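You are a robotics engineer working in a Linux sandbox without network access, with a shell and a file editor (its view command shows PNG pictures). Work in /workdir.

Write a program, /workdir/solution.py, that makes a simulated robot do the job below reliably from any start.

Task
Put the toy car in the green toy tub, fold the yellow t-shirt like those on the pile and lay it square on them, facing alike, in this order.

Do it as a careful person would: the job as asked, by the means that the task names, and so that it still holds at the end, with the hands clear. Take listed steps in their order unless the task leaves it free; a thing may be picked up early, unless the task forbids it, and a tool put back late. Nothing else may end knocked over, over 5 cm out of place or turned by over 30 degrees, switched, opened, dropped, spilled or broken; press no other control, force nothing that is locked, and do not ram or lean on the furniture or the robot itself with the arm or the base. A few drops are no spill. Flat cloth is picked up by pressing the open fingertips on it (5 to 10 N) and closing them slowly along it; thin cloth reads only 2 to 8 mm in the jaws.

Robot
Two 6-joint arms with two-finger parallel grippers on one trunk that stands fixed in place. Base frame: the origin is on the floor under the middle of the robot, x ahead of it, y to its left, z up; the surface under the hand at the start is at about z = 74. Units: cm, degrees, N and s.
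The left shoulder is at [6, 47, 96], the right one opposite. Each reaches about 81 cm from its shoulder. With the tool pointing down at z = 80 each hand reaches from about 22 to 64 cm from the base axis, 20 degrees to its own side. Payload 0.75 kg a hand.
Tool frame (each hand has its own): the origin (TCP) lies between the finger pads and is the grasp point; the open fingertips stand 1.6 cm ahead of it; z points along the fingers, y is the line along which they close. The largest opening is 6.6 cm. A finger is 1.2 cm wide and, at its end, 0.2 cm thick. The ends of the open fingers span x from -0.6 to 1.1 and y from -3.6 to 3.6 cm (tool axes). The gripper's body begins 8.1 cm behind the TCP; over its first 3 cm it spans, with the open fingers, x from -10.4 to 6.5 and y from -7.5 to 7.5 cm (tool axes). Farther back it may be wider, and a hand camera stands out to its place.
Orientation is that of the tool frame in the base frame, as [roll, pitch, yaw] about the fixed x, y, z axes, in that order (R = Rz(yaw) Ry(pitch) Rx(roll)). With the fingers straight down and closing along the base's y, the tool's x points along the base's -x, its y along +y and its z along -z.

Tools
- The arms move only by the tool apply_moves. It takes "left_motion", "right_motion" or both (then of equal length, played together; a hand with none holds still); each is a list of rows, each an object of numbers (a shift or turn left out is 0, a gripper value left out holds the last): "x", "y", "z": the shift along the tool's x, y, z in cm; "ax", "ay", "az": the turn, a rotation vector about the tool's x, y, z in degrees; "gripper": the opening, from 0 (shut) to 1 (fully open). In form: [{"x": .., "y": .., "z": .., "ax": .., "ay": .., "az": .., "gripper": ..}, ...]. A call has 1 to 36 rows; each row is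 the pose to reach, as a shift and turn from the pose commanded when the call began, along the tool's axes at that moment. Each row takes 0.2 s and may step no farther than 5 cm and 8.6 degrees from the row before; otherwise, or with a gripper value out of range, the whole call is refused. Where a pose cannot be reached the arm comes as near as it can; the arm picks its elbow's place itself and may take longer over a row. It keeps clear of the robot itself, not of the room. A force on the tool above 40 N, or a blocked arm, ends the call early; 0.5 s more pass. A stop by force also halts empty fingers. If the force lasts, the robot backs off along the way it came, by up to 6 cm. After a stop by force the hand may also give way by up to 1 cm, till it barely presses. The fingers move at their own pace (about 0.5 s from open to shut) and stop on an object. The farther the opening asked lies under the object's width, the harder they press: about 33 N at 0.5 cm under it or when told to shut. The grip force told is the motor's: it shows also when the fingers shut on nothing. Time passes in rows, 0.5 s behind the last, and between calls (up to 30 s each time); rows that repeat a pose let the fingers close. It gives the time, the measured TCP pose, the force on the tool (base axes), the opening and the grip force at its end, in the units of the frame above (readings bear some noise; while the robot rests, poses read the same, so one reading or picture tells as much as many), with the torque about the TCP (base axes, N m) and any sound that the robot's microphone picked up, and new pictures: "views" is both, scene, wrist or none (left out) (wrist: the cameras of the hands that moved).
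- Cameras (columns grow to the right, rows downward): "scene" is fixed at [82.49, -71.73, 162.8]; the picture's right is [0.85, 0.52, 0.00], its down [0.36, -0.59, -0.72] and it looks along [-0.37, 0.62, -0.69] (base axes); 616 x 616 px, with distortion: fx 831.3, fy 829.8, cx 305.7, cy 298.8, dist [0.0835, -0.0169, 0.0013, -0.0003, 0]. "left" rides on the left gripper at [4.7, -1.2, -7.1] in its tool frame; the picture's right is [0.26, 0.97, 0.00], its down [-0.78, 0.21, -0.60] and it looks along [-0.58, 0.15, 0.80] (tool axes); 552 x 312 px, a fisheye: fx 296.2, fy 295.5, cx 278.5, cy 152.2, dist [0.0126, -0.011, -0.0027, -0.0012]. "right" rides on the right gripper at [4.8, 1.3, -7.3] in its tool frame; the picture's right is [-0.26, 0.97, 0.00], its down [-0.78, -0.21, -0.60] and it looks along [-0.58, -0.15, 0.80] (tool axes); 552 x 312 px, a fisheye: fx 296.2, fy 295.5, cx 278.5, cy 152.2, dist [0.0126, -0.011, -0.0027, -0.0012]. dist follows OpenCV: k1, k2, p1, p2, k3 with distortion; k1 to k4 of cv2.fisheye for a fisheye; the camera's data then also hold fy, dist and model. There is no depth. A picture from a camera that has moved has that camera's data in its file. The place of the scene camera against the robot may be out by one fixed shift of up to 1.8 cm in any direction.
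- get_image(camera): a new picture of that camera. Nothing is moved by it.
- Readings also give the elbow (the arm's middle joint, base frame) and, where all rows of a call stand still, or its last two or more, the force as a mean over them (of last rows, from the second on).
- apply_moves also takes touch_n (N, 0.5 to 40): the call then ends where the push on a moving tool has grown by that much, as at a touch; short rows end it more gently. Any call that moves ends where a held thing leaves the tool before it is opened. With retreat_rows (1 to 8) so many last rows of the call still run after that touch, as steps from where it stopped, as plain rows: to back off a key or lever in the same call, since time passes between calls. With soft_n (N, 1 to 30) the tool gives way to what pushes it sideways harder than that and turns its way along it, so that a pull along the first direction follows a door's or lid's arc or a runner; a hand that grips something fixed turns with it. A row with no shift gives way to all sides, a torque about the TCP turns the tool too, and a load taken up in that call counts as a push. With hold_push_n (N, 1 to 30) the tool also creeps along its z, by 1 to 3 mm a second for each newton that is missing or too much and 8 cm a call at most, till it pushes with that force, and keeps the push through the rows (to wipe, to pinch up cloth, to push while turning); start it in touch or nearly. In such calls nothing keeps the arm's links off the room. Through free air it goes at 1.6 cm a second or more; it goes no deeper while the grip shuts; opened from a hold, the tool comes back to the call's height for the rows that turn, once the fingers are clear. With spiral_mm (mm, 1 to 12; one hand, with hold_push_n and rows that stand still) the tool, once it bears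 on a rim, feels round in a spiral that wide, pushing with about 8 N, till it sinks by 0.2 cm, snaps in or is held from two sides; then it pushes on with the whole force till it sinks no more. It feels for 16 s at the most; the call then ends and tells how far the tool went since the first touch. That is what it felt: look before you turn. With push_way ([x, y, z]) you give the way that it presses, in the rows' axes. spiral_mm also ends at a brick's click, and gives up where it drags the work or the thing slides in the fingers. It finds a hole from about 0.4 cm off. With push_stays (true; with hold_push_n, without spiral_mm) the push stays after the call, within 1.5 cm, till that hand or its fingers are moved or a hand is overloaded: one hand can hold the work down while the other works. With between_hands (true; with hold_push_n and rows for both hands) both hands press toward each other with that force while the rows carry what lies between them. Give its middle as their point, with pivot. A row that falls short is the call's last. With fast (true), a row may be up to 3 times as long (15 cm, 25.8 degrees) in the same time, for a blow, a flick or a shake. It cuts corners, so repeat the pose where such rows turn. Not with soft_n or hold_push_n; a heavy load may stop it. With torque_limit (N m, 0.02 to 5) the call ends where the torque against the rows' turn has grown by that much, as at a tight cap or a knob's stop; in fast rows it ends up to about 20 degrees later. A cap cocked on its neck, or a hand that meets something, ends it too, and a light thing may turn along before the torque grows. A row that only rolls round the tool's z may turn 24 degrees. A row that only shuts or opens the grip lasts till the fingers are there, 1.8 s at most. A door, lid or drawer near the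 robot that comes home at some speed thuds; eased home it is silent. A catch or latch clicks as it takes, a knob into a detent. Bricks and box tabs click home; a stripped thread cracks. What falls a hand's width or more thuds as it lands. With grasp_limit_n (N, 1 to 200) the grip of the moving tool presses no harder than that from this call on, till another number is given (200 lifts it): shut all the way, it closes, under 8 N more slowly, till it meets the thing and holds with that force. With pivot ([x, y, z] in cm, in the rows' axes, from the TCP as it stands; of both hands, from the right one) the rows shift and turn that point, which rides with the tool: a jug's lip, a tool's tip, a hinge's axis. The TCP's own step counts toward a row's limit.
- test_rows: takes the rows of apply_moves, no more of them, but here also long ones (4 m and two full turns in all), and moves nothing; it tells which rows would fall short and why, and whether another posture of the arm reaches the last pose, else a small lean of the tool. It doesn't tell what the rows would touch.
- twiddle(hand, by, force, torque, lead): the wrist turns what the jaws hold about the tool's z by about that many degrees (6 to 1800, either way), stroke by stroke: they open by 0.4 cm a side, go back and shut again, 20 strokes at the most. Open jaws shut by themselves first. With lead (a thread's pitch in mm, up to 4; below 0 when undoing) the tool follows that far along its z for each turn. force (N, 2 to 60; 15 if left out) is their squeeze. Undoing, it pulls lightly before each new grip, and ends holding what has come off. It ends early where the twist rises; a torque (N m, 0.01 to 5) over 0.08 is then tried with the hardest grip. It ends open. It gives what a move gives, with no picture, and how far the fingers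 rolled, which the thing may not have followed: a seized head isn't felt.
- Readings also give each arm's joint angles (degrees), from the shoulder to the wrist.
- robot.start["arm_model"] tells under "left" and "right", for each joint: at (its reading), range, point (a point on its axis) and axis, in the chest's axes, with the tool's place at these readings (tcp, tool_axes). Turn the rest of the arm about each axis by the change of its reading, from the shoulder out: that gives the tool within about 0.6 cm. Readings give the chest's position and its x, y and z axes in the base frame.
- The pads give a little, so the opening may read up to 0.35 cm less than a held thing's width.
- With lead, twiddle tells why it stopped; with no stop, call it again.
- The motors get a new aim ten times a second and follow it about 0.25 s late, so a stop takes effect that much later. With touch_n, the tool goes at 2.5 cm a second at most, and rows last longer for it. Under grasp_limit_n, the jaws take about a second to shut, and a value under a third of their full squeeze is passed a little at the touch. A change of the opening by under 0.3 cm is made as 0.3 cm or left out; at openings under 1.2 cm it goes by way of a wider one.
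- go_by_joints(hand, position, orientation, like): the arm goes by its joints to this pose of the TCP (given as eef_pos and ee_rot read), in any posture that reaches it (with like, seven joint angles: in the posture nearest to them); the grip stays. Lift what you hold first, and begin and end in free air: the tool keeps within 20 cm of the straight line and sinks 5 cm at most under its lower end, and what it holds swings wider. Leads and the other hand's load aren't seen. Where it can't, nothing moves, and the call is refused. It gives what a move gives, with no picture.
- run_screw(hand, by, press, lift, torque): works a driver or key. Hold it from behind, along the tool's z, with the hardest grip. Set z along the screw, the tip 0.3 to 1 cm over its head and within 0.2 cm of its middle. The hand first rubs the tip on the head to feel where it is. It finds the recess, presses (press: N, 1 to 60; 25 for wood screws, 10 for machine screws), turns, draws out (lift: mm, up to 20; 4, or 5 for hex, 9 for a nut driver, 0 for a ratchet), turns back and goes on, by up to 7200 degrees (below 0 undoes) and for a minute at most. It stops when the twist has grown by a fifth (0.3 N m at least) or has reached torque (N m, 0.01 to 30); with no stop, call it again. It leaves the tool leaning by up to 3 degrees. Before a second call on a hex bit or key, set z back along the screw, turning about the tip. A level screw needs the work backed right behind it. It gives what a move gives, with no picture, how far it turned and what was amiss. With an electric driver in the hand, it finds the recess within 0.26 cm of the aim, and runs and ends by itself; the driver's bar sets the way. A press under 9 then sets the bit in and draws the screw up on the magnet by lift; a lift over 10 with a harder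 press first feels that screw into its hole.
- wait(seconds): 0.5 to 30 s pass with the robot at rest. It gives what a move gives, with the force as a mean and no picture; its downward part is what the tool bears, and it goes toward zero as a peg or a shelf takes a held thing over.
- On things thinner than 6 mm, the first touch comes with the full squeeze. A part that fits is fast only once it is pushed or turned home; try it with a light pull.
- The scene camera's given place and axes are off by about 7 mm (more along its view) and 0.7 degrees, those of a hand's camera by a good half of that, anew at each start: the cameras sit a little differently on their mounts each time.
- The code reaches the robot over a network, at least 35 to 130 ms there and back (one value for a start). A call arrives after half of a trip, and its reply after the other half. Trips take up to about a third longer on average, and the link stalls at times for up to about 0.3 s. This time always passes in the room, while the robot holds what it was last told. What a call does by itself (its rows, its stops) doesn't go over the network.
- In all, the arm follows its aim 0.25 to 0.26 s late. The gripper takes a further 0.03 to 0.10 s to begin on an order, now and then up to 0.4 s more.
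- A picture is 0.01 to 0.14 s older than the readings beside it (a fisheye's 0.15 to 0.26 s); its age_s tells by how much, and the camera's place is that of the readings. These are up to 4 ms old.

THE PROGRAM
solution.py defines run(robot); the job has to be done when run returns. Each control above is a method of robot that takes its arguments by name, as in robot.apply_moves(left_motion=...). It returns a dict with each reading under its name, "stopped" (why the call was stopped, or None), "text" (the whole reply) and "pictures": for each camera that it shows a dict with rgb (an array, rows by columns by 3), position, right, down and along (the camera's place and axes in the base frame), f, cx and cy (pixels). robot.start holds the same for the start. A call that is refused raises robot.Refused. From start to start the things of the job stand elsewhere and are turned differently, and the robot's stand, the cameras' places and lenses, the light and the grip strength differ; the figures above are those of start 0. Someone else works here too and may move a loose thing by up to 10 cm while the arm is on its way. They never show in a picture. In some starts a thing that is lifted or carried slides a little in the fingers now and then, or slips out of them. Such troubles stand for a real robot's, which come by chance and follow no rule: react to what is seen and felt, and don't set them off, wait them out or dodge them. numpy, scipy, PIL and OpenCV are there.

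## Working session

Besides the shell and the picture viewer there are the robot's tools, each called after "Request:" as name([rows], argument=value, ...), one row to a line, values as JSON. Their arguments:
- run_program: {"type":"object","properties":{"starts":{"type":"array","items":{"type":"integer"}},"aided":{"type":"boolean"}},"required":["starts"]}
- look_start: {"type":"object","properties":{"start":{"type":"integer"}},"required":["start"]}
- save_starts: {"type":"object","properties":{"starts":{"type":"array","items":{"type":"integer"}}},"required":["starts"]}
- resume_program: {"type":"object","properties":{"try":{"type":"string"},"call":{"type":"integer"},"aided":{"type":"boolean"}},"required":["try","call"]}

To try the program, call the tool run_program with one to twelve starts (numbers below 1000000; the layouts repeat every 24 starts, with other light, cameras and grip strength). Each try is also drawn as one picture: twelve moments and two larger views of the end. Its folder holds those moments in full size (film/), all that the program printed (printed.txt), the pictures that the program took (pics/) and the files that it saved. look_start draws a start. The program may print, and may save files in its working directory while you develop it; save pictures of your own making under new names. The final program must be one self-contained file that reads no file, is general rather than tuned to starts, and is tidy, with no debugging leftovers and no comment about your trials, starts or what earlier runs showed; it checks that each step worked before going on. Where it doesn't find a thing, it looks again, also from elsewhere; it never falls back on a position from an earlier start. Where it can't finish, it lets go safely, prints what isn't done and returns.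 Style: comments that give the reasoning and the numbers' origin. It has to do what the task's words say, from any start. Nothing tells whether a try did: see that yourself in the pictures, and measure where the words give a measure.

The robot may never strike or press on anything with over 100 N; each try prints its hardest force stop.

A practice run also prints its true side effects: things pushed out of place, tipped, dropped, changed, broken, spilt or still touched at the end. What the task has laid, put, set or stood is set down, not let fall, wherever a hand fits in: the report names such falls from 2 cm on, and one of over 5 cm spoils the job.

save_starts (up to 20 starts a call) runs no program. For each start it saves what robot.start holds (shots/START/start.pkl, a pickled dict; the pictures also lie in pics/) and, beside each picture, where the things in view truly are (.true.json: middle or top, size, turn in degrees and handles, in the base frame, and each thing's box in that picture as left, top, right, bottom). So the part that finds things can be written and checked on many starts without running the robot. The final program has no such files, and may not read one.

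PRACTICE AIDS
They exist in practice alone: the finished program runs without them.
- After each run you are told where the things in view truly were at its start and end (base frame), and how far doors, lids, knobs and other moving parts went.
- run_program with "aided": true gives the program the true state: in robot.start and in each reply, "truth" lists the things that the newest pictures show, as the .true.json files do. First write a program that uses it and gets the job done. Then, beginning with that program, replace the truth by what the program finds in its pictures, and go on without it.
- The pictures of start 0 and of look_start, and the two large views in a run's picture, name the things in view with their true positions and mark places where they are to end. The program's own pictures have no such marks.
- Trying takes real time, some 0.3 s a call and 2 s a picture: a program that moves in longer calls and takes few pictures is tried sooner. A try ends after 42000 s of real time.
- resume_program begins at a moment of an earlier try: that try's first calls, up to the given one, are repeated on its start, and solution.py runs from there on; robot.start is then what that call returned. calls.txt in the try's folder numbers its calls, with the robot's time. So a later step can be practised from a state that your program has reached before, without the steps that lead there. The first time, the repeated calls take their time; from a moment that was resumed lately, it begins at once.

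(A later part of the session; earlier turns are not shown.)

```bash
cd /workdir && sed -n 520,900p solution.py
```

```text
    def place(self, column, row, turn):
        return self.frame.moved(*(np.array([column, row]) - self.half) * self.cell, turn)

    def patches(self, gap):
        """(frame at the middle, along the long side; length; width; area) of each patch, with
        gaps up to `gap` wide closed."""
        kernel = cv2.getStructuringElement(cv2.MORPH_ELLIPSE, (int(gap / self.cell) | 1,) * 2)
        mask = cv2.morphologyEx((self.votes > 0).astype(np.uint8), cv2.MORPH_CLOSE, kernel)
        found = []
        for contour in cv2.findContours(mask, cv2.RETR_EXTERNAL, cv2.CHAIN_APPROX_NONE)[0]:
            middle, (length, width), turn = cv2.minAreaRect(contour)
            if width > length:
                length, width, turn = width, length, turn + 90
            found.append((self.place(*middle, turn), (length + 1) * self.cell, (width + 1) * self.cell,
                          cv2.contourArea(contour) * self.cell ** 2))
        return found

    def best_match(self, outline):
        """The frame in which the outline covers most of the colour and least of anything else."""
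        middle = outline.mean(0)
        radius = int(np.linalg.norm(outline - middle, axis=1).max() / self.cell) + 2
        votes = np.where(self.votes > 0, 2.0, np.sign(self.votes)).astype(np.float32)
        best = -np.inf, None
        for turn in range(0, 360, 4):
            corners = (outline - middle) @ Frame([0, 0], turn).axes / self.cell + radius
            shape = cv2.fillPoly(np.zeros((2 * radius + 1,) * 2, np.float32), [np.round(corners).astype(np.int32)], 1)
            _, score, _, place = cv2.minMaxLoc(cv2.filter2D(votes, -1, shape, borderType=cv2.BORDER_CONSTANT))
            if score > best[0]:
                best = score, self.place(*place, turn).moved(*-middle)
        return best[1]


def whole_table(views, colour, height, cell):
    """A plan of all that either hand can reach."""
    return Plan(views, colour, height, Frame([48, 0], 0), (40, 100), cell)


def calibrate(views, outline, frame, height):
    """Find the faults of the views' owners, and the frame of a flat yellow thing of known outline.

    Returns that frame and each view's remaining misfit in pixels.
    """
    owners = list(dict.fromkeys(view.owner for view in views))
    spread = np.concatenate([owner.spread for owner in owners])
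    cuts = np.cumsum([len(owner.spread) for owner in owners])[:-1]
    borders = [(view, view.border("yellow")) for view in views]
    borders = [(view, [rays[::len(rays) // 70 + 1] for rays in border])
               for view, border in borders if len(border[0]) > 60]

    def misfits(guess):
        for owner, fault in zip(owners, np.split(guess[3:] * spread, cuts)):
            owner.fault = fault
        place, found = frame.moved(*guess[:3]), []
        for view, border in borders:
            points, normals, ranges = view.on_plane(border, height)
            distance, _, offset = nearest_pieces(outline, place.local(points), normals @ place.axes.T)
            found.append(np.sign(offset) * distance * view.focal / ranges)
        return found

    def residuals(guess, scale):
        pixels = np.concatenate(misfits(guess))
        softened = np.sign(pixels) * scale * np.sqrt(np.log1p((pixels / scale) ** 2))
        return np.append(softened / 3, guess[3:])   # neighbouring points share their error: 3 px each

    if not borders:
        return frame, [np.inf]
    guess = np.zeros(3 + len(spread))
    for scale in (15, 5, 1.5):      # 4 degrees at the wrist are 20 px; strays are weighed down by steps
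        guess = least_squares(residuals, guess, args=(scale,), max_nfev=12, ftol=1e-3).x
    return frame.moved(*guess[:3]), [float(np.median(np.abs(misfit))) for misfit in misfits(guess)]


# ---------------------------------------------------------------- the things

class Kind:
    """A thing that is found by its colour: the height at which its silhouette is widest, and
    the silhouette's size from above."""

    def __init__(self, name, colour, height, length, width):
        self.name, self.colour, self.height, self.length, self.width = name, colour, height, length, width

    def spots(self, views, arm, slack):
        """The frames of the patches whose size is right within `slack`, the best first. Patches
        over 78 cm from the shoulder are out of the arm's reach, so they are other things."""
        patches = whole_table(views, self.colour, self.height, 0.2).patches(1.2)
        found = [(abs(length - self.length) + abs(width - self.width), frame)
                 for frame, length, width, area in patches
                 if area > 0.4 * length * width and np.linalg.norm(frame.origin - arm.shoulder[:2]) < 78]
        return [frame for misfit, frame in sorted(found, key=lambda pair: pair[0]) if misfit < slack]

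    def locate(self, arm, views, distance):
        """Find the thing roughly in the views or by searching, then measure it from above."""
        size = self.length + self.width
        guesses = self.spots(views, arm, 0.55 * size)       # a slanted or partial view distorts it
        for target in [guess.origin for guess in guesses[:3]] + search_places(arm):
            for _ in range(3):
                point = np.append(target, self.height)
                outward = azimuth(point - arm.shoulder)
                if arm.viewpoint(point, outward, distance) is None:
                    break
                view = arm.look(point, outward, distance)
                frames = self.spots([view], arm, 0.7 * size)
                if not frames:
                    break
                centred, target = np.linalg.norm(frames[0].origin - target) < 3, frames[0].origin
                if centred and self.spots([view], arm, 0.22 * size):
                    return frames[0], view
        raise Unfinished("the %s was not found" % self.name)


def search_places(arm):
    """Spots that together show all of the table that the arm reaches."""
    side = np.sign(arm.shoulder[1])
    return [np.array([x, side * y]) for y in (15, 35, 55, 75, -5) for x in (35, 55)]


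# Sizes as measured on the things. Of the car only the red body counts, without the wheels.
CAR = Kind("toy car", "red", TABLE + 2.7, 8.8, 2.9)
TUB = Kind("green tub", "green", TABLE + 4.3, 15.0, 10.0)
PILE = Kind("pile of shirts", "blue", TABLE + 3.7, 22.9, 18.9)


# ---------------------------------------------------------------- the car

class CarJob:
    """Puts the car in the tub."""

    HOLD = 1.3      # fingertips over the car's foot: the pads then lie on its sides, between the wheels
    FLOOR = 0.4     # thickness of the tub's floor

    def __init__(self, arm, scene):
        self.arm, self.scene = arm, scene

    def run(self):
        """Look, and act on what is seen, until the car is seen in the tub. Returns the tub's frame."""
        for shift in (0, 0.7, -0.7, 0, 0.7, -0.7, 0):       # along the car, should a finger meet a wheel
            before = self.scene.picture()
            tub, view = TUB.locate(self.arm, [before], 30)
            if self.holds_car(tub, view):
                return tub
            car, seen = CAR.locate(self.arm, [view, before], 22)
            pick, place = self.plan(car.moved(shift, 0), tub)
            if self.pick_up(car, pick):
                self.deliver(pick, place, before)
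        raise Unfinished("the car could not be put in the tub")

    def holds_car(self, tub, view):
        """Whether the car lies in the tub: to lie on its floor, it can be off its middle by
        3 cm along it and 2.5 cm across."""
        return any(np.all(np.abs(tub.local(car.origin)) < [3.2, 2.8])
                   for car in CAR.spots([view], self.arm, 5.0))

    def plan(self, car, tub):
        """Poses for taking the car and for setting it down along the tub.

        A lean along the car, kept in both, adds reach and leaves the car level. Any other tilt
        tips the car in the jaws, so it counts five times as much.
        """
        def best(tip, yaws, lean):
            options = [(self.arm.tilted(tip, tool(yaw, lean), 58.5), cost) for yaw, cost in yaws]
            return min(((5 * tilt + cost, pose) for (tilt, pose), cost in options), key=lambda o: o[0])

        car_yaws = [(car.yaw + flip, 0) for flip in (0, 180)]
        tub_yaws = [(tub.yaw + flip + skew, abs(skew)) for flip in (0, 180) for skew in (0, -12, 12)]
        plans = []
        for lean in range(-32, 33, 8):
            pick = best(car.at(0, 0, TABLE + self.HOLD), car_yaws, lean)
            place = best(tub.at(0, 0, TABLE + self.HOLD + self.FLOOR), tub_yaws, lean)
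            plans.append((pick[0] + place[0] + abs(lean), pick[1], place[1]))
        cost, pick, place = min(plans, key=lambda plan: plan[0])
        if cost > 200:
            raise Unfinished("the car or the tub is out of the left hand's reach")
        return pick, place

    def hover(self, pose, height):
        """Stop over the pose; returns the pose, corrected for what the hand is off sideways."""
        above = self.arm.raised(pose, pose[0][2] + height)
        self.arm.travel(above)
        return pose[0] + self.arm.shortfall(above[0]) * [0.7, 0.7, 0], pose[1]

    def descend(self, pose):
        """Go down gently. Returns whether the hand got there, or as near as a car allows that
        has slid in the jaws; on the tub's rim it would stop 4 cm short."""
        for _ in range(8):          # friction can feign a touch, but not an upward force over 6 N
            free = self.arm.move(pose, step=0.5, touch_n=12)
            left = self.arm.pose()[0][2] - pose[0][2]
            if free or left < 0.5 or self.arm.reply["left_force"][2] > 6:
                break
        if free and left > 0.3:     # friction holds the hand back on its way down
            self.arm.move((self.arm.goal()[0] - min(left, 1.5) * UP, pose[1]), step=0.3)
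        return left < 2.5

    def withdraw(self):
        self.arm.move(self.arm.raised(self.arm.goal(), TABLE + 11), step=2.5)

    def pick_up(self, car, pose):
        """Returns whether the car hangs in the jaws."""
        pose = self.hover(pose, 6.0)
        # Someone may have moved the car meanwhile: it has to show between the fingers.
        votes = Plan([self.arm.picture()], "red", CAR.height, car, (3.5, 1.0), 0.2).votes
        if (votes < 0).sum() > 0.6 * (votes > 0).sum():
            return False
        if self.descend(pose):
            self.arm.stay(4, opening=0, grasp_limit_n=30)
            # The body is 2.6 wide. Held by a wheel, the jaws would jam in the tub as they open.
            if self.arm.opening() > 3.1:
                self.arm.stay(3, opening=JAWS)
        self.withdraw()
        return self.arm.grip == 0 and self.arm.opening() > 1.5

    def deliver(self, pick, place, before):
        """Set the car down in the tub, or where it stood if the tub is no longer there."""
        pose = self.hover(place, 7.0)
        if self.arm.opening() < 1.5:        # it has slipped out; the next look finds it
            return
        if self.scene.picture().shows_moved("green", before) or not self.descend(pose):
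            self.withdraw()
            self.descend(self.hover(pick, 7.0))
        self.arm.stay(3, opening=3.8)       # no wider: from 4.4 on the fingers meet the tub's walls
        self.withdraw()


# ---------------------------------------------------------------- the shirt

CLOTH = TABLE + 0.25        # top of the flat shirt
PLY = 0.08                  # what one ply adds to the opening of the shut jaws
# The flat shirt's outline as measured on it: `a` from the middle of the hem, `b` across.
SHIRT = mirrored([(0, 0), (0, 16.62), (26.4, 16.6), (24.9, 20.5), (34.3, 26.4), (39.85, 16.7),
                  (44.3, 6.3), (45.1, 5.45), (43.8, 2.9), (43.55, 0)])
SLEEVES = {-1: SHIRT[2:6], 1: SHIRT[14:18]}     # by side: -1 is right, 1 is left
COLLAR = SHIRT[6:14]
# The outline of a shirt of the pile, about its middle, with the collar at the far end.
FOLDED = mirrored([(-10.85, 0), (-10.65, 5.5), (-10.1, 7.7), (-9, 8.3), (0, 8.8), (8, 8.95), (9.15, 8.2),
                   (10, 6), (10.85, 5), (10.15, 3), (9.85, 0)])
STATIONS = np.arange(2.0, 41.0, 4.0)            # where along the shirt its side edges are measured


def side_profile(edge, frame, side, stations):
    """How far out the cloth reaches on that side at each station; nan where it isn't seen."""
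    points, normals = frame.local(edge[0]), edge[1] @ frame.axes.T
    points = points[(side * normals[:, 1] > 0.4) & (np.abs(points[:, 1]) < 32)]
    groups = [side * points[np.abs(points[:, 0] - a) < 2, 1] for a in stations]
    return np.array([np.percentile(group, 75) if len(group) > 3 else np.nan for group in groups])


def end_of(edge, frame, way, across=(0, 7)):
    """Where the cloth ends toward `way` (1 far, -1 near) in a band of |b|; nan if it isn't seen."""
    points, normals = frame.local(edge[0]), edge[1] @ frame.axes.T
    band = (np.abs(points[:, 1]) >= across[0]) & (np.abs(points[:, 1]) <= across[1])
    ends = points[(way * normals[:, 0] > 0.5) & band & (np.abs(points[:, 0] - 22) < 45), 0]
    return float(np.median(ends)) if len(ends) > 5 else np.nan


def centred(edge, frame, stations):
    """The frame moved onto the line midway between the two side edges."""
    for _ in range(2):
        middle = (side_profile(edge, frame, 1, stations) - side_profile(edge, frame, -1, stations)) / 2
        seen = np.isfinite(middle)
        if seen.sum() >= 3:
            slope, offset = theilslopes(middle[seen], stations[seen])[:2]
            frame = frame.moved(0, offset, np.degrees(np.arctan(slope)))
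    return frame


def enclosing(points, yaw):
    """The smallest rectangle about the points that lies within 40 degrees of `yaw`: the frame
    at its middle, its length and its width."""
    def box(frame):
        low, high = np.percentile(frame.local(points), [0.5, 99.5], axis=0)     # without strays
        return frame.moved(*(low + high) / 2), *(high - low)

    return min((box(Frame([0, 0], yaw + turn)) for turn in np.arange(-40, 40, 0.5)), key=lambda b: b[1] * b[2])


def rolled(pose):
    """By how many degrees the line of the jaws is off the level."""
    return np.degrees(np.arcsin(pose[1][2, 1]))


class ShirtJob:
    """Folds the shirt and lays it on the pile."""

    MARGIN = 0.8    # the outer fingertip stands this far inside the edge; both have to be on cloth
    REACH = 69.0    # how far from the shoulder the leaning hand can pinch on the table
    SPINE = 12.0    # the packet is turned over about a line this far left of the pile's middle:
                    # half a shirt's width, and 3 for it to rise to the pile's top
    GRIP = 11.6     # it is held this far from its near end, which is half its length
    ROLL = 55.0     # rolled any farther, the gripper's body would touch the table
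    LEAN = 20.0     # leaning any farther while it rolls, the wrist would pass its stretched posture

    def __init__(self, arm, scene, shirt, views):
        self.arm, self.scene, self.shirt, self.views = arm, scene, shirt, views
        self.outline = SHIRT        # the part of the outline that still lies as it is known
        self.pile = self.pile_view = self.right_fold = self.edge = None

    def fold(self):
        self.find_pile()
        self.fold_side(-1)
        self.draw_near()
        self.fold_side(1)
        self.fold_hem()

    def lay(self):
        self.find_pile()
        self.put_on_pile()
        self.square_up()

    def distance(self, point):
        """How far from the shoulder the point lies, seen from above."""
        return np.linalg.norm((point - self.arm.shoulder)[:2])

    # -- looking

    def find_pile(self):
        """The pile's frame: at its middle, `a` toward the collar."""
        self.pile_view = self.scene.picture()
        frame, view = PILE.locate(self.arm, [self.pile_view, self.arm.picture()] + self.views, 44)
        edge = seen_edge([view], "blue", PILE.height)
        # The collar's end is hollow: its tips stand 0.8 beyond the back of the neck.
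        hollow = [end_of(edge, frame, way, (3.5, 6)) - end_of(edge, frame, way, (0, 2.5)) for way in (1, -1)]
        self.pile = register(FOLDED, edge, frame.moved(0, 0, 0 if sum(hollow) > 0 else 180), 3.0)[0]
        self.arm.obstacles[PILE] = self.pile

    def look_at(self, a, b, distance=50.0):
        return self.arm.look(self.shirt.at(a, b), self.shirt.yaw, distance, 12)

    def track(self, *views):
        """Follow the shirt's sliding. Returns its seen edge."""
        edge = seen_edge(views, "yellow", CLOTH + 0.1)
        fit = register(self.outline, edge, self.shirt)
        if fit[1] < 0.4:            # someone may have moved it, by up to 10 cm
            fit = max([fit] + [register(self.outline, edge, self.shirt.moved(*7 * heading(way)[:2]))
                               for way in range(0, 360, 45)], key=lambda fit: fit[1])
        self.shirt = fit[0]
        return edge

    # -- handling cloth

    def set_on(self, point, yaw, opening, force, roll=0.0):
        """Press the open fingertips on the cloth, the jaws closing across the azimuth `yaw`."""
        arm = self.arm
        tip, axes = arm.level_stance(point + 0.4 * UP, yaw, roll)
        arm.travel(arm.raised((tip, axes), tip[2] + 4), opening=opening)
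        arm.move((tip + 0.3 * UP, axes), step=2, rest=1)
        aim = tip + 0.3 * UP + arm.shortfall(tip) * [1, 1, 0]
        # The push builds up with a time constant of about a second, and not while the jaws shut.
        arm.move((aim, axes), rest=9, **arm.pushing(force))

    def holds(self):
        """Empty jaws read 0, and each ply of cloth in them 0.08."""
        return self.arm.opening() > PLY

    def pinch(self, point, yaw, opening, force=6, roll=0.0):
        """Pinch up a ridge of the shirt's back and front, which puts four plies in the jaws.
        Returns where the fingertips stood, or None."""
        arm = self.arm
        self.set_on(point, yaw, opening, force, roll)
        if not arm.stay(6, opening=0, grasp_limit_n=30, **arm.pushing(force)):
            arm.stay(4)             # the rising ridge can be taken for a lost grip, which ends the call
        return self.lift(4)

    def scoop_point(self, edge):
        """Where the jaws' middle is when the lower fingertip, 3.5 from it, is on the table 1.2
        outside the left edge that the frame `edge` lies on."""
        roll = np.radians(self.ROLL)
        return edge.at(0, 1.2 - 3.5 * np.cos(roll), TABLE + 3.5 * np.sin(roll))

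    def scoop(self, edge, depth, plies):
        """Slide the lower finger `depth` under that edge and shut the jaws. Unlike a pinch, this
        hardly shifts the layers. Returns as `pinch`."""
        arm = self.arm
        self.set_on(self.scoop_point(edge), edge.yaw, JAWS, 3, -self.ROLL)
        # An aim 0.3 under the touch keeps the fingertip just on the table.
        tip, axes = np.append(arm.goal()[0][:2], arm.pose()[0][2] - 0.3), arm.goal()[1]
        lower = -np.sign(axes[2, 1]) * axes[:, 1]
        arm.move((tip, axes), step=0.4, rest=1)
        tip = tip - (1.2 + depth) * edge.left
        for _ in range(7):          # a fingertip that bears on the table sticks: ease it off until it slides
            arm.move((tip, axes), step=0.7)
            if edge.local(arm.pose()[0] + 3.5 * lower)[1] < 1.0 - depth:
```

```bash
cd /workdir && sed -n 900,1280p solution.py
```

```text
            if edge.local(arm.pose()[0] + 3.5 * lower)[1] < 1.0 - depth:
                break
            tip = tip + 0.3 * UP
        # The hand makes up for most of the lower finger's travel, lest that finger plough the cloth up.
        for opening in np.linspace(JAWS, 0, 7)[1:]:
            shift = 0.7 * (JAWS - opening) / 2 * lower + 0.1 * UP
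            arm.move((tip + shift, axes), opening=opening, grasp_limit_n=30)
        arm.stay(3, opening=0, grasp_limit_n=30)
        return self.lift(plies)

    def lift(self, plies):
        """Lift the shut jaws a little, and let go again if they hold fewer than `plies`."""
        arm = self.arm
        tip, axes = arm.pose()[0], arm.goal()[1]
        arm.move((np.append(arm.goal()[0][:2], tip[2] + 1.5), axes), step=1)
        for _ in range(2):          # jaws that dragged on the table stop short of their 30 N: shut them anew
            if arm.squeeze() < (15 if plies < 7 else 10):       # a whole packet may fall apart meanwhile
                arm.stay(1, opening=0.55)
                arm.stay(2, opening=0)
        if arm.opening() > (plies - 0.7) * PLY:
            return tip
        self.let_go(4.0)
        return None

    def lead(self, poses, step=2.0, turn=7.0):
        """Lead the held cloth through the poses. Returns whether it is still held."""
        for _ in range(3):
            if self.arm.move(*poses, step=step, turn=turn) or not self.holds():
                break
            here = self.arm.pose()[0]
            nearest = int(np.argmin([np.linalg.norm(tip - here) for tip, _ in poses]))
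            poses = poses[min(nearest + 1, len(poses) - 1):]
        return self.holds()

    def let_go(self, opening=3.0):
        """Open, and draw the fingers off along their length."""
        arm = self.arm
        arm.stay(3, opening=opening)
        tip, axes = arm.goal()
        way = [arm.tilted(tip - back * axes[:, 2] + up * UP, axes, 58.5)[1] for back, up in ((4, 0), (4, 4))]
        arm.move(*[pose for pose in way if pose], step=2)

    def slide(self, wanted, touch, turn, force=4):
        """Press the open fingertips on the point `touch` (a, b, height) of the shirt and slide
        it along the table into the frame `wanted`. The jaws close across its azimuth plus `turn`."""
        arm, frame = self.arm, self.shirt
        self.set_on(frame.at(*touch), frame.yaw + turn, JAWS, force)
        grip = frame.local(arm.pose()[0])
        slack = arm.goal()[0] - frame.at(*grip)
        shift, swing = wanted.origin - frame.origin, wrap(wanted.yaw - frame.yaw)
        frames = [Frame(frame.origin + shift * t, frame.yaw + swing * t) for t in np.linspace(0, 1, 5)[1:]]
        way = [arm.level_stance(place.at(*grip) + slack, place.yaw + turn) for place in frames]
        arm.move(*way, step=1.2, turn=3, rest=1, **arm.pushing(force))
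        tip, axes = arm.goal()
        arm.move((tip + arm.shortfall(wanted.at(*grip)) * [1, 1, 0], axes), step=0.6, rest=1, **arm.pushing(force))
        arm.move(arm.raised((arm.pose()[0], axes), TABLE + 7), step=1.5)
        self.shirt = wanted

    def turn_over(self, start, end, height, yaws, roll):
        """The poses of an arch from `start` to `end`. The hand rolls over with the flap, or the
        cloth beyond the pinch would stay doubled back; a higher arch would lift the crease."""
        return [self.arm.stance(start + (end - start) * t + UP * height * min(1, 1.15 * np.sin(np.pi * t)),
                                yaws[0] + (yaws[1] - yaws[0]) * t, roll * min(1, 1.3 * t))
                for t in np.linspace(0, 1, 13)[2:]]

    # -- folding

    def fold_side(self, side):
        """Turn the hem's corner over, then lead the sleeve across, which takes the side along.
        Each look shows which of the two still lies out."""
        corner_tries = sleeve_tries = 0
        for _ in range(9):
            views = [self.look_at(19, 4 if side < 0 else 0)]
            profile = side_profile(self.track(*views), self.shirt, side, STATIONS)
            if sleeve_tries and np.isnan(profile[6:]).sum() > 1:        # a finger hides the sleeve
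                views.append(self.look_at(32, side * 15, 38))
                profile = side_profile(self.track(*views), self.shirt, side, STATIONS)
            hem, sleeve = np.nanmax([0, *profile[:2]]), np.nanmax([0, *profile[6:]])
            self.outline = SHIRT[6:] if side < 0 else np.vstack([self.right_fold, COLLAR])
            # Folded parts end at 9, unfolded ones at 16.6 and 26. A narrow pinch creases the cloth
            # least but may take its upper ply alone, so each further try is wider.
            if hem > 12.5 or not corner_tries:
                edge = hem if 12.5 < hem < 15.5 else SHIRT[-2, 1]
                self.turn_corner(side, edge, min(JAWS, 4.5 + 0.7 * corner_tries))
                corner_tries += 1
            elif not 0 < sleeve < 15 or not sleeve_tries:
                self.turn_sleeve(side, views[0], min(JAWS, 3.5 + 0.7 * sleeve_tries))
                sleeve_tries += 1
            else:
                break
        else:
            raise Unfinished("the shirt's %s side could not be folded" % ("left" if side > 0 else "right"))
        if side < 0:
            seen = np.isfinite(profile)
            self.right_fold = np.vstack([(0, 0), (0, 1 - profile[seen][0]), np.c_[STATIONS, -profile][seen]])
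            self.outline = np.vstack([self.right_fold, SHIRT[6:]])

    def turn_corner(self, side, edge, opening):
        """Turn the corner of the hem, which reaches out to `edge`, onto the back."""
        shirt = self.shirt
        # The flap is drawn a little toward the hem so that it lies flat. Any more pulls a waist
        # in at the armpit, and sooner on the left side, which is folded second.
        a, pull = (5.0, 1.0) if side < 0 else (6.0, 0.4)
        start = self.pinch(shirt.at(a, side * (edge - self.MARGIN - opening / 2)), shirt.yaw, opening)
        if start is not None:
            # The inner fingertip's place is mirrored about 8, since so narrow a flap springs back by 1.
            inner = SHIRT[-2, 1] - self.MARGIN - opening
            end = shirt.at(a - pull, side * (2 * 8.0 - inner), TABLE + 3)
            self.lead(self.turn_over(start, end, 3, (shirt.yaw, shirt.yaw), side * 60), step=1.5)
            self.let_go()

    def turn_sleeve(self, side, overview, opening):
        """Pinch the cuff near its upper corner and lead it to its mirror image across the crease."""
        edge = self.track(overview, self.look_at(32, side * 15, 38))
        sleeve = register(SLEEVES[side], edge, self.shirt)[0]
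        low, high = np.abs(SHIRT[3:5])
        for along in np.arange(0.8, 0.35, -0.05):       # nearer the armpit if the arm is too short
            cuff = Frame(low + along * (high - low), azimuth(high - low))
            grasp, inner = cuff.at(0, -self.MARGIN - opening / 2), cuff.at(0, -self.MARGIN - opening)
            point = sleeve.at(grasp[0], side * grasp[1])
            if self.distance(point) < self.REACH + 1:
                break
        start = self.pinch(point, sleeve.yaw + side * cuff.yaw, opening)
        if start is not None:
            # The creases lie half the pile's width out. The left flap has the right one to climb
            # over, so it is led farther across, and a little toward the collar against its slack.
            crease, pull = (9.35, -0.3) if side < 0 else (8.95, 0.4)
            end = self.shirt.at(inner[0] + pull, side * (2 * crease - inner[1]), TABLE + 3.6)
            yaws = self.shirt.yaw + side * cuff.yaw * np.array([1, -1])
            self.lead(self.turn_over(start, end, 0.23 * np.linalg.norm(end - start), yaws, side * 60))
            self.let_go()

    def draw_near(self):
        """Slide the shirt to the right until its left cuff is in reach, or the pile is near.
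        The hand draws at the folded edge, level with the shirt's middle: pushed cloth buckles."""
        for _ in range(2):
            cuff = (self.shirt.at(32, 22) - self.arm.shoulder)[:2]
            needed = cuff[1] - np.sqrt(max(self.REACH ** 2 - cuff[0] ** 2, 0))
            corners = self.shirt.local([self.pile.at(a, b) for a, b in FOLDED])
            room = -corners[:, 1].max() - PILE.width / 2 - 3.5
            way = min(needed, room)
            if way < 2.5:
                return
            self.slide(Frame(self.shirt.origin - [0, way], self.shirt.yaw), (21.2, -6.5, CLOTH), 90)
            self.track(self.look_at(19, 4))

    def measure_strip(self):
        """Put the shirt's frame on the axis of the folded strip. Returns how far off its neck is."""
        view = self.look_at(17, 0)
        edge = seen_edge([view], "yellow", CLOTH + 0.2)
        strip = centred(edge, self.shirt, STATIONS)
        hem, neck = end_of(edge, strip, -1, (0, 4)), end_of(edge, strip, 1, (0, 3))
        if np.isnan(hem + neck):
            raise Unfinished("the ends of the folded strip were not seen")
        self.shirt = strip.moved(hem, 0)
        return neck - hem

    def fold_hem(self):
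        """Lead the hem up to the collar. The shirt's frame then lies at the packet's middle."""
        # The jaws close along the strip, the outer fingertip 0.9 beyond the hem: so they take
        # both flaps with the body, and leave no loose end.
        opening, bite = 5.4, 1.8
        for _ in range(6):
            neck, strip = self.measure_strip(), self.shirt
            if neck < 30:           # the strip is 43.5 long, the packet half of that
                self.shirt = strip.moved(neck / 2, 0)
                return
            crowded = STAND[0] + 10.1 - strip.at(bite, 0)[0]        # room for the gripper's body
            if crowded > 0:
                self.slide(strip.moved(crowded + 1, 0), (30, 0, TABLE + 1), 0)
                continue
            start = self.pinch(strip.at(bite, 0), strip.yaw + 90, opening, 7, -5)
            if start is not None:
                # The pinch stops 7.6 short of its mirror image: the sweep takes the hem 6 farther,
                # and it has to end under the collar so that it doesn't show.
                self.turn_hem(strip, strip.local(start)[0], neck - bite - 7.6)
            bite, opening = bite + 1.0, JAWS
        raise Unfinished("the hem could not be folded up")

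    def turn_hem(self, strip, start, goal):
        """Lead the held hem along the strip in a high arch, from which it hangs straight."""
        def pose(a, height, most=70):
            """The fingers point back along the trailing cloth as far as the reach allows. They turn
            about the hem's own line alone: any twist flips one of its corners over."""
            tip = strip.at(a, 0, TABLE + height)
            turns = (tool(strip.yaw + 90, 0, roll) for roll in range(most, -62, -2))
            return next(((tip, axes) for axes in turns if self.arm.reaches(tip, axes)), None)

        span = goal - start
        # The arch rises 12 over a ramp up to the packet's top, and never lifts more cloth than it has passed.
        arch = [pose(start + span * t, 0.3 + 3.7 * t + min(12 * min(1, 1.3 * np.sin(np.pi * t)), t * span),
                     int(70 * min(1, 5 * t))) for t in np.linspace(0, 1, 17)[1:]]
        arch = [step for step in arch + [pose(goal, 3)] if step]
        self.lead(arch, step=1.5)
        # The pinched ridge would fall back on itself, so the opening fingers sweep it on forward.
        self.arm.move(pose(goal + 1.2, 3) or arch[-1], opening=3.0, step=0.6, rest=1)
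        sweep = [pose(goal + a, height) for a, height in ((3, 3), (4.5, 3), (6, 3), (7, 8))]
        self.arm.move(*[step for step in sweep if step], step=1.2)

    # -- laying on the pile

    def measure_packet(self, height):
        """Find the folded shirt: its frame then lies at its middle. Returns its length and width."""
        view = self.arm.look(self.shirt.at(0, 0, height), self.shirt.yaw, 44, 5)
        self.edge = seen_edge([view], "yellow", height)
        points = self.edge[0][np.linalg.norm(self.edge[0] - self.shirt.origin, axis=1) < 28]
        if len(points) < 100:
            raise Unfinished("the folded shirt was lost from sight")
        self.shirt, length, width = enclosing(points, self.shirt.yaw)
        return length, width

    def lean_of(self, pose, frame):
        """By how many degrees the fingers point along the frame."""
        return np.degrees(np.arcsin(pose[1][:, 2] @ frame.ahead))

    def swung(self, angle):
        """The pile's frame, turned about the middle of the spine."""
        return self.pile.moved(0, self.SPINE, angle).moved(0, -self.SPINE)

    def left_page(self):
        """The frame beside the pile from which a turn about the spine brings the packet onto it.
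        It is swung toward the robot if the hand would else have to lean too far at its left edge."""
        for angle in range(0, 17, 2):
            page = self.swung(angle).moved(0, 2 * self.SPINE)
            pose = self.arm.level_stance(self.scoop_point(page.moved(0, 9)), page.yaw, -self.ROLL)
            if self.lean_of(pose, page) < self.LEAN - 1:
                break
        return page

    def line_up(self):
        """Slide the packet until it lies beside the pile, like the left page of an open book.
        Returns its length and width."""
        for tries_left in (3, 2, 1, 0):
            length, width = self.measure_packet(TABLE + 1)
            if self.scene.picture().shows_moved("blue", self.pile_view):
                self.find_pile()
            wanted = self.left_page().moved(length / 2 + FOLDED[0, 0], 0)       # the near ends agree
            off, turn = wanted.local(self.shirt.origin), wrap(self.shirt.yaw - wanted.yaw)
            # The hand makes up for an error across, but the trailing edge keeps one along.
            if not tries_left or (np.all(np.abs(off) < [0.8, 2.0]) and abs(turn) < 3):
                return length, width
            self.slide(wanted, (-4.5, 0, TABLE + 1.2), 0)

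    def put_on_pile(self):
        """Take the packet by the middle of its left edge, where it has eight plies, and turn it over."""
        for depth in (1.5, 2.5, 3.0, 3.5):      # the deeper the grip, the more it creases
            length, width = self.line_up()
            along = self.GRIP - length / 2
            out = np.nanmin([width / 2, *side_profile(self.edge, self.shirt, 1, [along])])
            start = self.scoop(self.shirt.moved(along, out), depth, 7 if depth < 3 else 4)
            if start is not None and self.page_turn(start):
                return
        raise Unfinished("the folded shirt could not be taken up")

    def page_turn(self, start):
        """Turn the packet, taken up at `start`, over onto the pile. Returns whether it got there."""
        arm, pile = self.arm, self.pile
        swing, offset = wrap(self.shirt.yaw - pile.yaw), self.shirt.local(start)[1]
        (a, b), along = self.swung(swing).local(start), FOLDED[0, 0] + self.GRIP
        # A lean that the reach asked for is kept, or the packet would be twisted in its plane.
        lean = min(self.LEAN, self.lean_of(arm.goal(), self.shirt))

        def pose(frame, across, height, roll=self.ROLL):
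            tip = frame.at(along, across, TABLE + height)
            # Fingers that can't roll so far out press the cloth down on the pile, so they stay higher.
            lost = abs(roll - rolled(arm.stance(tip, frame.yaw, roll, lean, 8)))
            return arm.stance(tip + 1.3 * lost / self.ROLL * UP, frame.yaw, roll, lean, 8)

        # Dragged by its edge the packet turns 2 degrees to the left; a hand that has to tilt to
        # reach the far side of the pile turns it to the right by about that tilt, and draws it on.
        last = pose(pile, -offset - 0.7, 8.5)
        tilt = self.lean_of(last, pile) - lean
        target = pile.moved(-0.1 * tilt, 0, 0.9 * tilt - 2)
        # Going 2.2 too far and back unrolls the edge, but only fingers that lie flat push it back.
        flat = np.clip((rolled(last) - 25) / 20, 0, 1)
        far = -offset - 0.2 - 0.85 * flat
        # The arch stays lower than the packet is wide: hanging free, its flaps would fall open.
        way = [pose(self.swung(swing * share).moved((a - along) * share, 0), b - gone, height, roll)
               for share, gone, height, roll in ((1, 0, 4.5, -40), (2 / 3, 4, 8.5, 10), (1 / 3, 12, 10.5, self.ROLL))]
        way += [pose(target, *mark) for mark in ((6, 12.5), (-1, 12), (far, 8.8), (far + 2.2 * flat, 7.5))]
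        arrived = self.lead(way, step=1.5) or pile.local(arm.pose()[0])[1] < 0
        # The lower finger stays where it is as the jaws open, lest it drag the lower half out.
        tip, axes = arm.goal()
        tip = tip + 1.6 * np.sign(axes[2, 1]) * axes[:, 1]
        arm.move((tip, axes), opening=4.0, step=1.2, rest=2)
        arm.move(*[arm.raised((tip - out * pile.left, axes), tip[2] + up) for out, up in ((3, 0.5), (4, 6))],
                 step=1.5)
        return arrived

    def square_up(self):
        """Smooth the edge by which the shirt was held, and check how it lies."""
        pile, top = self.pile, TABLE + 5.2      # its silhouette is widest 1 over the pile's top
        for strokes in range(3):
            self.shirt = pile
            length, width = self.measure_packet(top)
            off, turn = pile.local(self.shirt.origin)[1], wrap(self.shirt.yaw - pile.yaw)
            # A stroke draws the shirt to the right, its collar's end most, so there is none if it
            # already lies or points too far that way.
            if strokes == 2 or off < (0.9 if strokes or turn < -3 else -0.8):
                break
            # The shirt follows a third of a stroke; one off its middle turns it. Long ones wrinkle it.
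            self.stroke(np.clip(0.7 * turn - 0.5, -4, 5), np.clip(2.0 + 0.8 * off, 1.5, 2.8))
        corners = pile.local([self.shirt.at(a * length / 2, b * width / 2) for a in (-1, 1) for b in (-1, 1)])
        worst = np.abs(np.abs(corners) - FOLDED.max(0)).max()
        if worst > 2.5:             # the task's measure for a neat pile
            raise Unfinished("an edge lies %.1f cm off the pile's" % worst)
        print("The shirt is folded to %.1f x %.1f cm and lies within %.1f cm of the pile's edges."
              % (length, width, worst))

    def stroke(self, along, length):
        """Draw the open fingertips lightly over the shirt's right edge, 1.4 over the pile's top."""
        def pose(out, height):
            return self.arm.level_stance(self.pile.at(along, -5 - out, TABLE + height), self.pile.yaw + 90)

        self.arm.travel(pose(0, 10), opening=JAWS)
        self.arm.move(pose(0, 7.5), step=1.5, rest=1)
        height = 5.6 + np.clip(TABLE + 7.5 - self.arm.pose()[0][2], -0.3, 1.5)      # allow for the sag
        self.arm.move(pose(0, height), step=1.0, rest=1)
        self.arm.move(pose(length, height), step=0.8)
        self.arm.move(pose(length, 11), step=1.5)


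# ---------------------------------------------------------------- the job

def calibration_views(left, right, shirt):
    """Views of the shirt from many sides: a joint's offset shows only if they differ in its angle."""
    stops = {right: ((20, 0, 0, 48, 15), (28, 10, 35, 36, 30), (12, -10, 80, 36, 5), (30, -16, -35, 32, 5)),
             left: ((14, 10, -75, 38, 25), (28, 18, -25, 34, 10))}
    views = []
    for arm, other in ((right, None), (left, right)):
        if other:
            other.park()
        views += [arm.look(shirt.at(a, b), shirt.yaw + turn, distance, slant)
                  for a, b, turn, distance, slant in stops[arm]]
    return views


def survey(robot, left, right, scene):
    """Find the flat shirt, and use its known outline to calibrate both arms and the cameras.

    Returns the shirt's frame and the views.
    """
    views = [owner.view(robot.start) for owner in (scene, left, right)]
    for place in search_places(right):
        plan = whole_table(views, "yellow", CLOTH, 1.0)
        if (plan.votes > 0).sum() > 400:        # a quarter of the flat shirt
            shirt = plan.best_match(SHIRT)
            views += calibration_views(left, right, shirt)
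            shirt, misfits = calibrate(views, SHIRT, shirt, CLOTH)
            if np.median(misfits) < 2:          # a true fit leaves about half a pixel
                return shirt, views
            left.fault, right.fault, scene.fault = (0 * owner.fault for owner in (left, right, scene))
        left.park()
        views = [scene.picture(), right.look(np.append(place, CLOTH), 0, 50)]
    raise Unfinished("the flat shirt was not found")


def run(robot):
    left, right, scene = Arm(robot, "left"), Arm(robot, "right"), SceneCamera(robot)
    left_to_do = "putting the car in the tub, folding the shirt and laying it on the pile"
    try:
        shirt, views = survey(robot, left, right, scene)
        right.obstacles[TUB] = CarJob(left, scene).run()
        left_to_do = "folding the shirt and laying it on the pile"
        left.park()
        job = ShirtJob(right, scene, shirt, views)
        job.fold()
        left_to_do = "laying the folded shirt square on the pile"
        job.lay()
    except (Unfinished, robot.Refused) as trouble:
        print("Not done: %s (%s)" % (left_to_do, trouble))
    for arm in (right, left):
        try:
            arm.park()
        except (Unfinished, robot.Refused) as trouble:
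            print("The %s hand could not be moved clear (%s)" % (arm.side, trouble))
```

View /workdir/runs/060_start211/film.png

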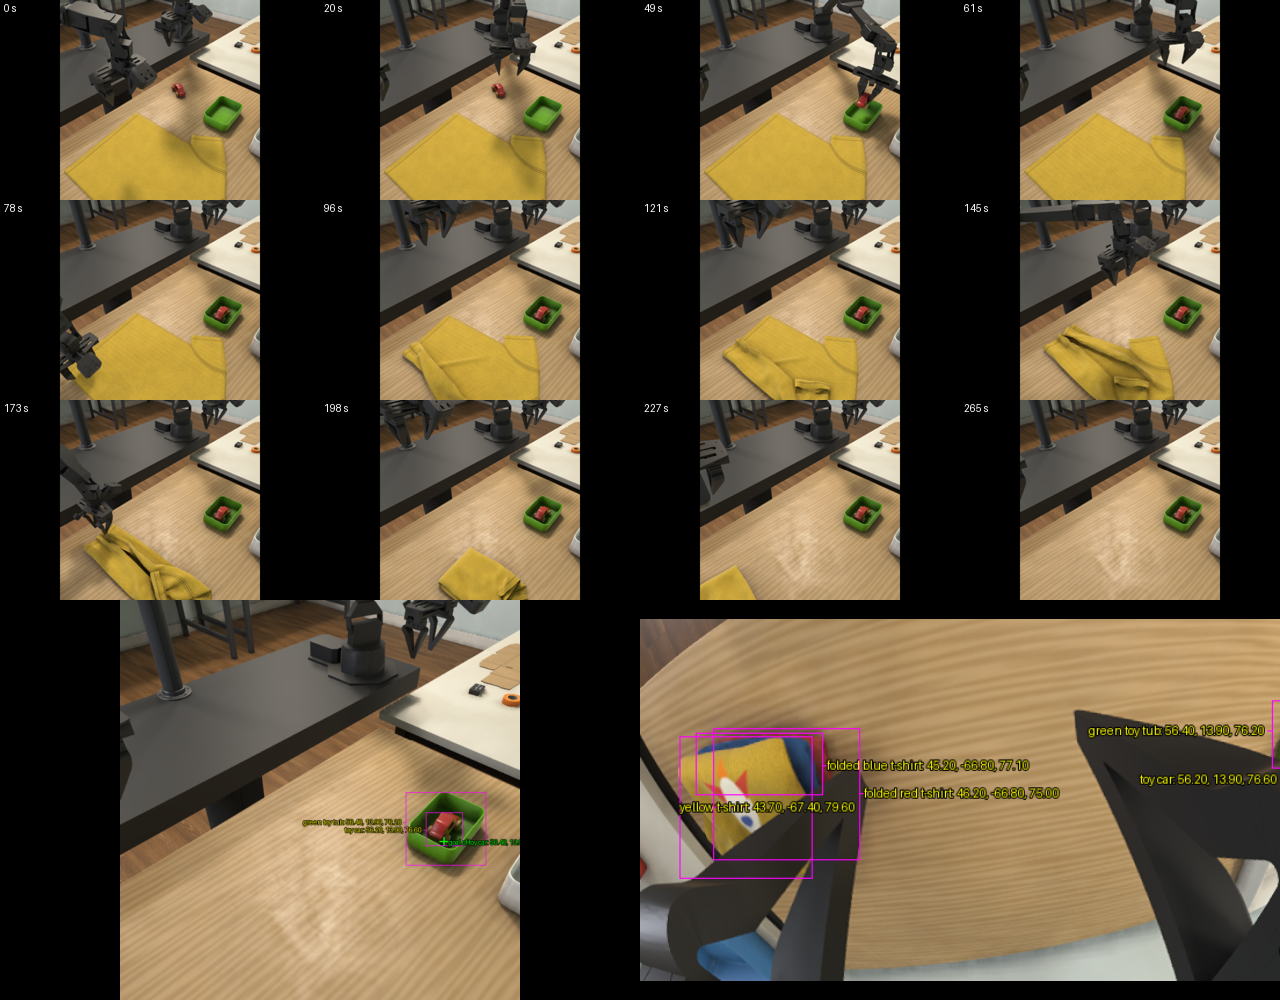

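```bash
cd /workdir && python3 -c "
from PIL import Image
print(Image.open('runs/060_start211/film.png').size)"; cat dev/sv.py; ls dev; ls runs/059_start175; tail -20 runs/060_start211/calls.txt
```

```text
(1280, 1000)
import cv2,glob,numpy as np,sys
run=sys.argv[1]; ss=sys.argv[2:] or sorted(int(d.split('start')[1]) for d in glob.glob(f'/workdir/runs/{run}_start*'))
cols=[]
for s in ss:
    d=f'/workdir/runs/{run}_start{s}/'; g=lambda n:sorted(glob.glob(d+f'top_*_{n}.png'))
    if not g('packet'): continue
    k=g('packet')[0]; st=[f for f in g('strip') if f<k]
    L=[l for l in open(d+'log.txt') if l.startswith('STRIP')]; i=max(j for j,l in enumerate(L) if float(l.split('neck ')[1].split()[0])>30)
    ims=[cv2.imread(st[i])[25:335,105:245]]+[cv2.imread(f)[35:325,50:310] for f in [k]+g('end')[:1]+g('end')[-1:]]
    ims=[cv2.resize(x,(165,int(165*x.shape[0]/x.shape[1])),interpolation=cv2.INTER_AREA if x.shape[1]>165 else cv2.INTER_CUBIC) for x in ims]
    while len(ims)<4: ims.append(ims[-1]*0)
    c=np.vstack(ims).astype(float); c=np.clip((c/np.percentile(c[...,2],95))**1.3*225,0,255).astype(np.uint8)
    cv2.putText(c,str(s),(3,16),0,.6,(255,255,255),2); cols.append(c)
cv2.imwrite('/workdir/dev/s.jpg',np.hstack(cols),[1,92])
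brief.py
build.py
cam.py
camfits.pkl
dry.py
e1.py
e2.py
e3.py
e4.py
e5.py
e6.py
e7.py
fake.py
final_060.py
fit0.py
fk.sh
kin.py
lib0.py
lib1.py
m0.jpg
m1.jpg
m2.jpg
mont.py
rep.py
rot.py
row.py
s.jpg
see.sh
sheet.py
src
src_011
src_027
src_037
src_039
src_043
src_044
src_046
src_058
src_059
st.py
strips.py
sum.py
sv.py
top.py
tops.py
tz.py
view.py
x
x2.sh
xb.py
xr.py
calls.txt
film.png
log.txt
printed.txt
solution.py
top_016_tub.png
top_018_car.png
top_033_tub.png
top_038_pile.png
top_040_side-1.png
top_050_side-1.png
top_064_side-1.png
top_074_side1.png
top_084_side1.png
top_096_side1.png
top_098_strip.png
top_109_strip.png
top_113_pile.png
top_115_packet.png
top_124_packet.png
top_133_packet.png
top_154_laid.png
top_155_end.png
top_162_laid.png
top_163_end.png
top_165_side.png
126 235.1 s apply_moves
127 236.5 s apply_moves
128 237.2 s apply_moves
129 238.0 s apply_moves
130 239.3 s apply_moves
131 240.0 s apply_moves
132 241.3 s apply_moves
133 242.5 s apply_moves
134 243.8 s apply_moves
135 244.5 s apply_moves
136 245.7 s apply_moves
137 246.8 s apply_moves
138 254.6 s apply_moves
139 255.4 s apply_moves
140 256.7 s apply_moves
141 258.7 s apply_moves
142 261.4 s apply_moves
143 261.5 s get_image
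144 264.1 s apply_moves
145 265.0 s apply_moves
```

```bash
cd /workdir && python3 - <<'E'
import cv2,glob,numpy as np
T=[]
for d in sorted(glob.glob('runs/060_start*')):
    im=cv2.imread(d+'/film.png')[618:982,640:1060]
    cv2.putText(im,d[-3:],(3,20),0,.7,(255,255,255),2); T.append(im)
cv2.imwrite('dev/s.jpg',np.vstack([np.hstack(T[i:i+4]) for i in (0,4,8)]),[1,90])
E
cat dev/src/z_dev.py | head -60; ls start0/pics; cat start0/pics/000_right.json
```

```text
# ---------------------------------------------------------------- dev only
import pickle, sys
_F = open('log.txt', 'w'); TRUTH = {}; LOG = []; NOW = [0.]
def log(*a): print(*[np.round(x, 2) if isinstance(x, (float, np.floating, np.ndarray)) else x for x in a], file=_F, flush=True)
def take(r):
    for t in r.get('truth') or []: TRUTH[t['name']] = t
def dev_call(arm, pose, options):
    r = arm.reply; h = arm.side; take(r); NOW[0] = r['time']; LOG.append(0)
    f = sys._getframe(1); names = []
    while f and len(names) < 2:
        if f.f_code.co_name not in ('send', 'move', '<genexpr>', 'stay', 'travel'): names.append(f.f_code.co_name)
        f = f.f_back
    log(len(LOG), '<'.join(names), h[0], r['time'], np.round(pose[0], 1), 'err', np.round(arm.reading()[0] - pose[0], 1), 'F', r[h + '_force'], 'op', r[h + '_opening'], r[h + '_grasp_force'],
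        (r['stopped'] or '')[:80], 'REACH' if 'out of reach' in r['text'] else '')
def dev_picture(arm, r): take(r); LOG.append(0)
def dev_top(name, view, frame, box=(-6, 50, -28, 28), z=74.5, res=.16, marks=()):
    A, B = np.meshgrid(np.arange(box[1], box[0], -res), np.arange(box[3], box[2], -res), indexing='ij')
    P = np.dstack([frame.origin + np.dstack([A, B]) @ frame.axes, np.full(A.shape, z)])
    im = np.ascontiguousarray(cv2.remap(view.rgb, view.pixels(P), None, cv2.INTER_CUBIC)[..., ::-1])
    for a, b in marks: cv2.circle(im, (int((box[3] - b) / res), int((box[1] - a) / res)), 1, (255, 0, 255), -1)
    cv2.imwrite('top_%03d_%s.png' % (len(LOG), name), im)
def dev_truth(name, frame=None):
    t = TRUTH.get(name)
    if t: log('  TRUTH', name, {k: v for k, v in t.items() if k not in ('name', 'box', 'foot_top_z')})
    if t and frame is not None and 'neck' in t: log('  TRUTH local', 'neck', frame.local(t['neck']), 'own', frame.local(t.get('own_corners', t['corners'])).round(1).tolist())
def dev_side(name, v, point, radius):
    pos, ax = v.camera(); f = unit(point - pos); rt = unit(np.cross(f, UP)); dn = np.cross(f, rt); u, w = np.meshgrid(*[np.linspace(-radius, radius, 300)] * 2)
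    cv2.imwrite('top_%03d_%s.png' % (len(LOG), name), cv2.remap(v.rgb, v.pixels(point + u[..., None] * rt + w[..., None] * dn), None, cv2.INTER_CUBIC)[..., ::-1])
CAMS = []
def dev_snap(name, point, radius):
    for c in CAMS: dev_side(name, c.picture(), point, radius)
MARKS = np.vstack([np.linspace(p, q, 4) for p, q in zip(FOLDED, FOLDED[1:])])
P = {}
def dev_start(robot):
    take(robot.start); g = np.random.default_rng(int(robot.start['pictures']['scene']['rgb'].sum()) % 100003 + SEED)
    U = lambda a, b: round(float(g.uniform(a, b)), 2); C = lambda *v: v[int(g.integers(len(v)))]
    Q = dev_params(U, C); P.update(Q); log('PARAMS', Q)
SEED = 0
ARMS = []
def dev_watch(strip):
    left = ARMS[0]; where = strip.at(18, 30, 89); f = unit(strip.at(24, 0, 79) - where); sight = unit(-left.lens); off = np.degrees(np.arctan2(-sight[0], sight[2]))
    left.travel(left.tilted(where, tool(azimuth(f), np.degrees(np.arccos(-f[2])) - off))[1], opening=JAWS)
def dev_hem(strip):
    dev_side('hem', ARMS[0].picture(), strip.at(strip.local(RIGHT[0].pose()[0])[0] - 2, 0, 80), 13)
RIGHT = []
def dev_turn(pile):
    arm = RIGHT[0]; t, ax = arm.pose(); g = arm.goal()[1]
    log('AT', pile.local(t), t[2] - TABLE, 'a-axis in tool', ax.T @ pile.ahead, 'asked', g.T @ pile.ahead)
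    v = ARMS[0].picture(); dev_top('obs', v, pile.moved(0, 10), (-24, 24, -24, 24), TABLE + 2, .16, MARKS - [0, 10]); dev_side('side', v, pile.at(0, 10, 78), 22)
def dev_params(U, C): return dict(D=24)
000_left.json
000_left.png
000_right.json
000_right.png
000_scene.json
000_scene.png
{"position": [31.48, -19.47, 110.41], "right": [0.2548, 0.9669, -0.0155], "down": [0.7857, -0.1977, 0.5862], "along": [0.5637, -0.1615, -0.8101], "f": 296.2, "cx": 278.5, "cy": 152.2, "fy": 295.5, "dist": [0.0126, -0.011, -0.0027, -0.0012], "model": "fisheye", "age_s": 0.204}
```

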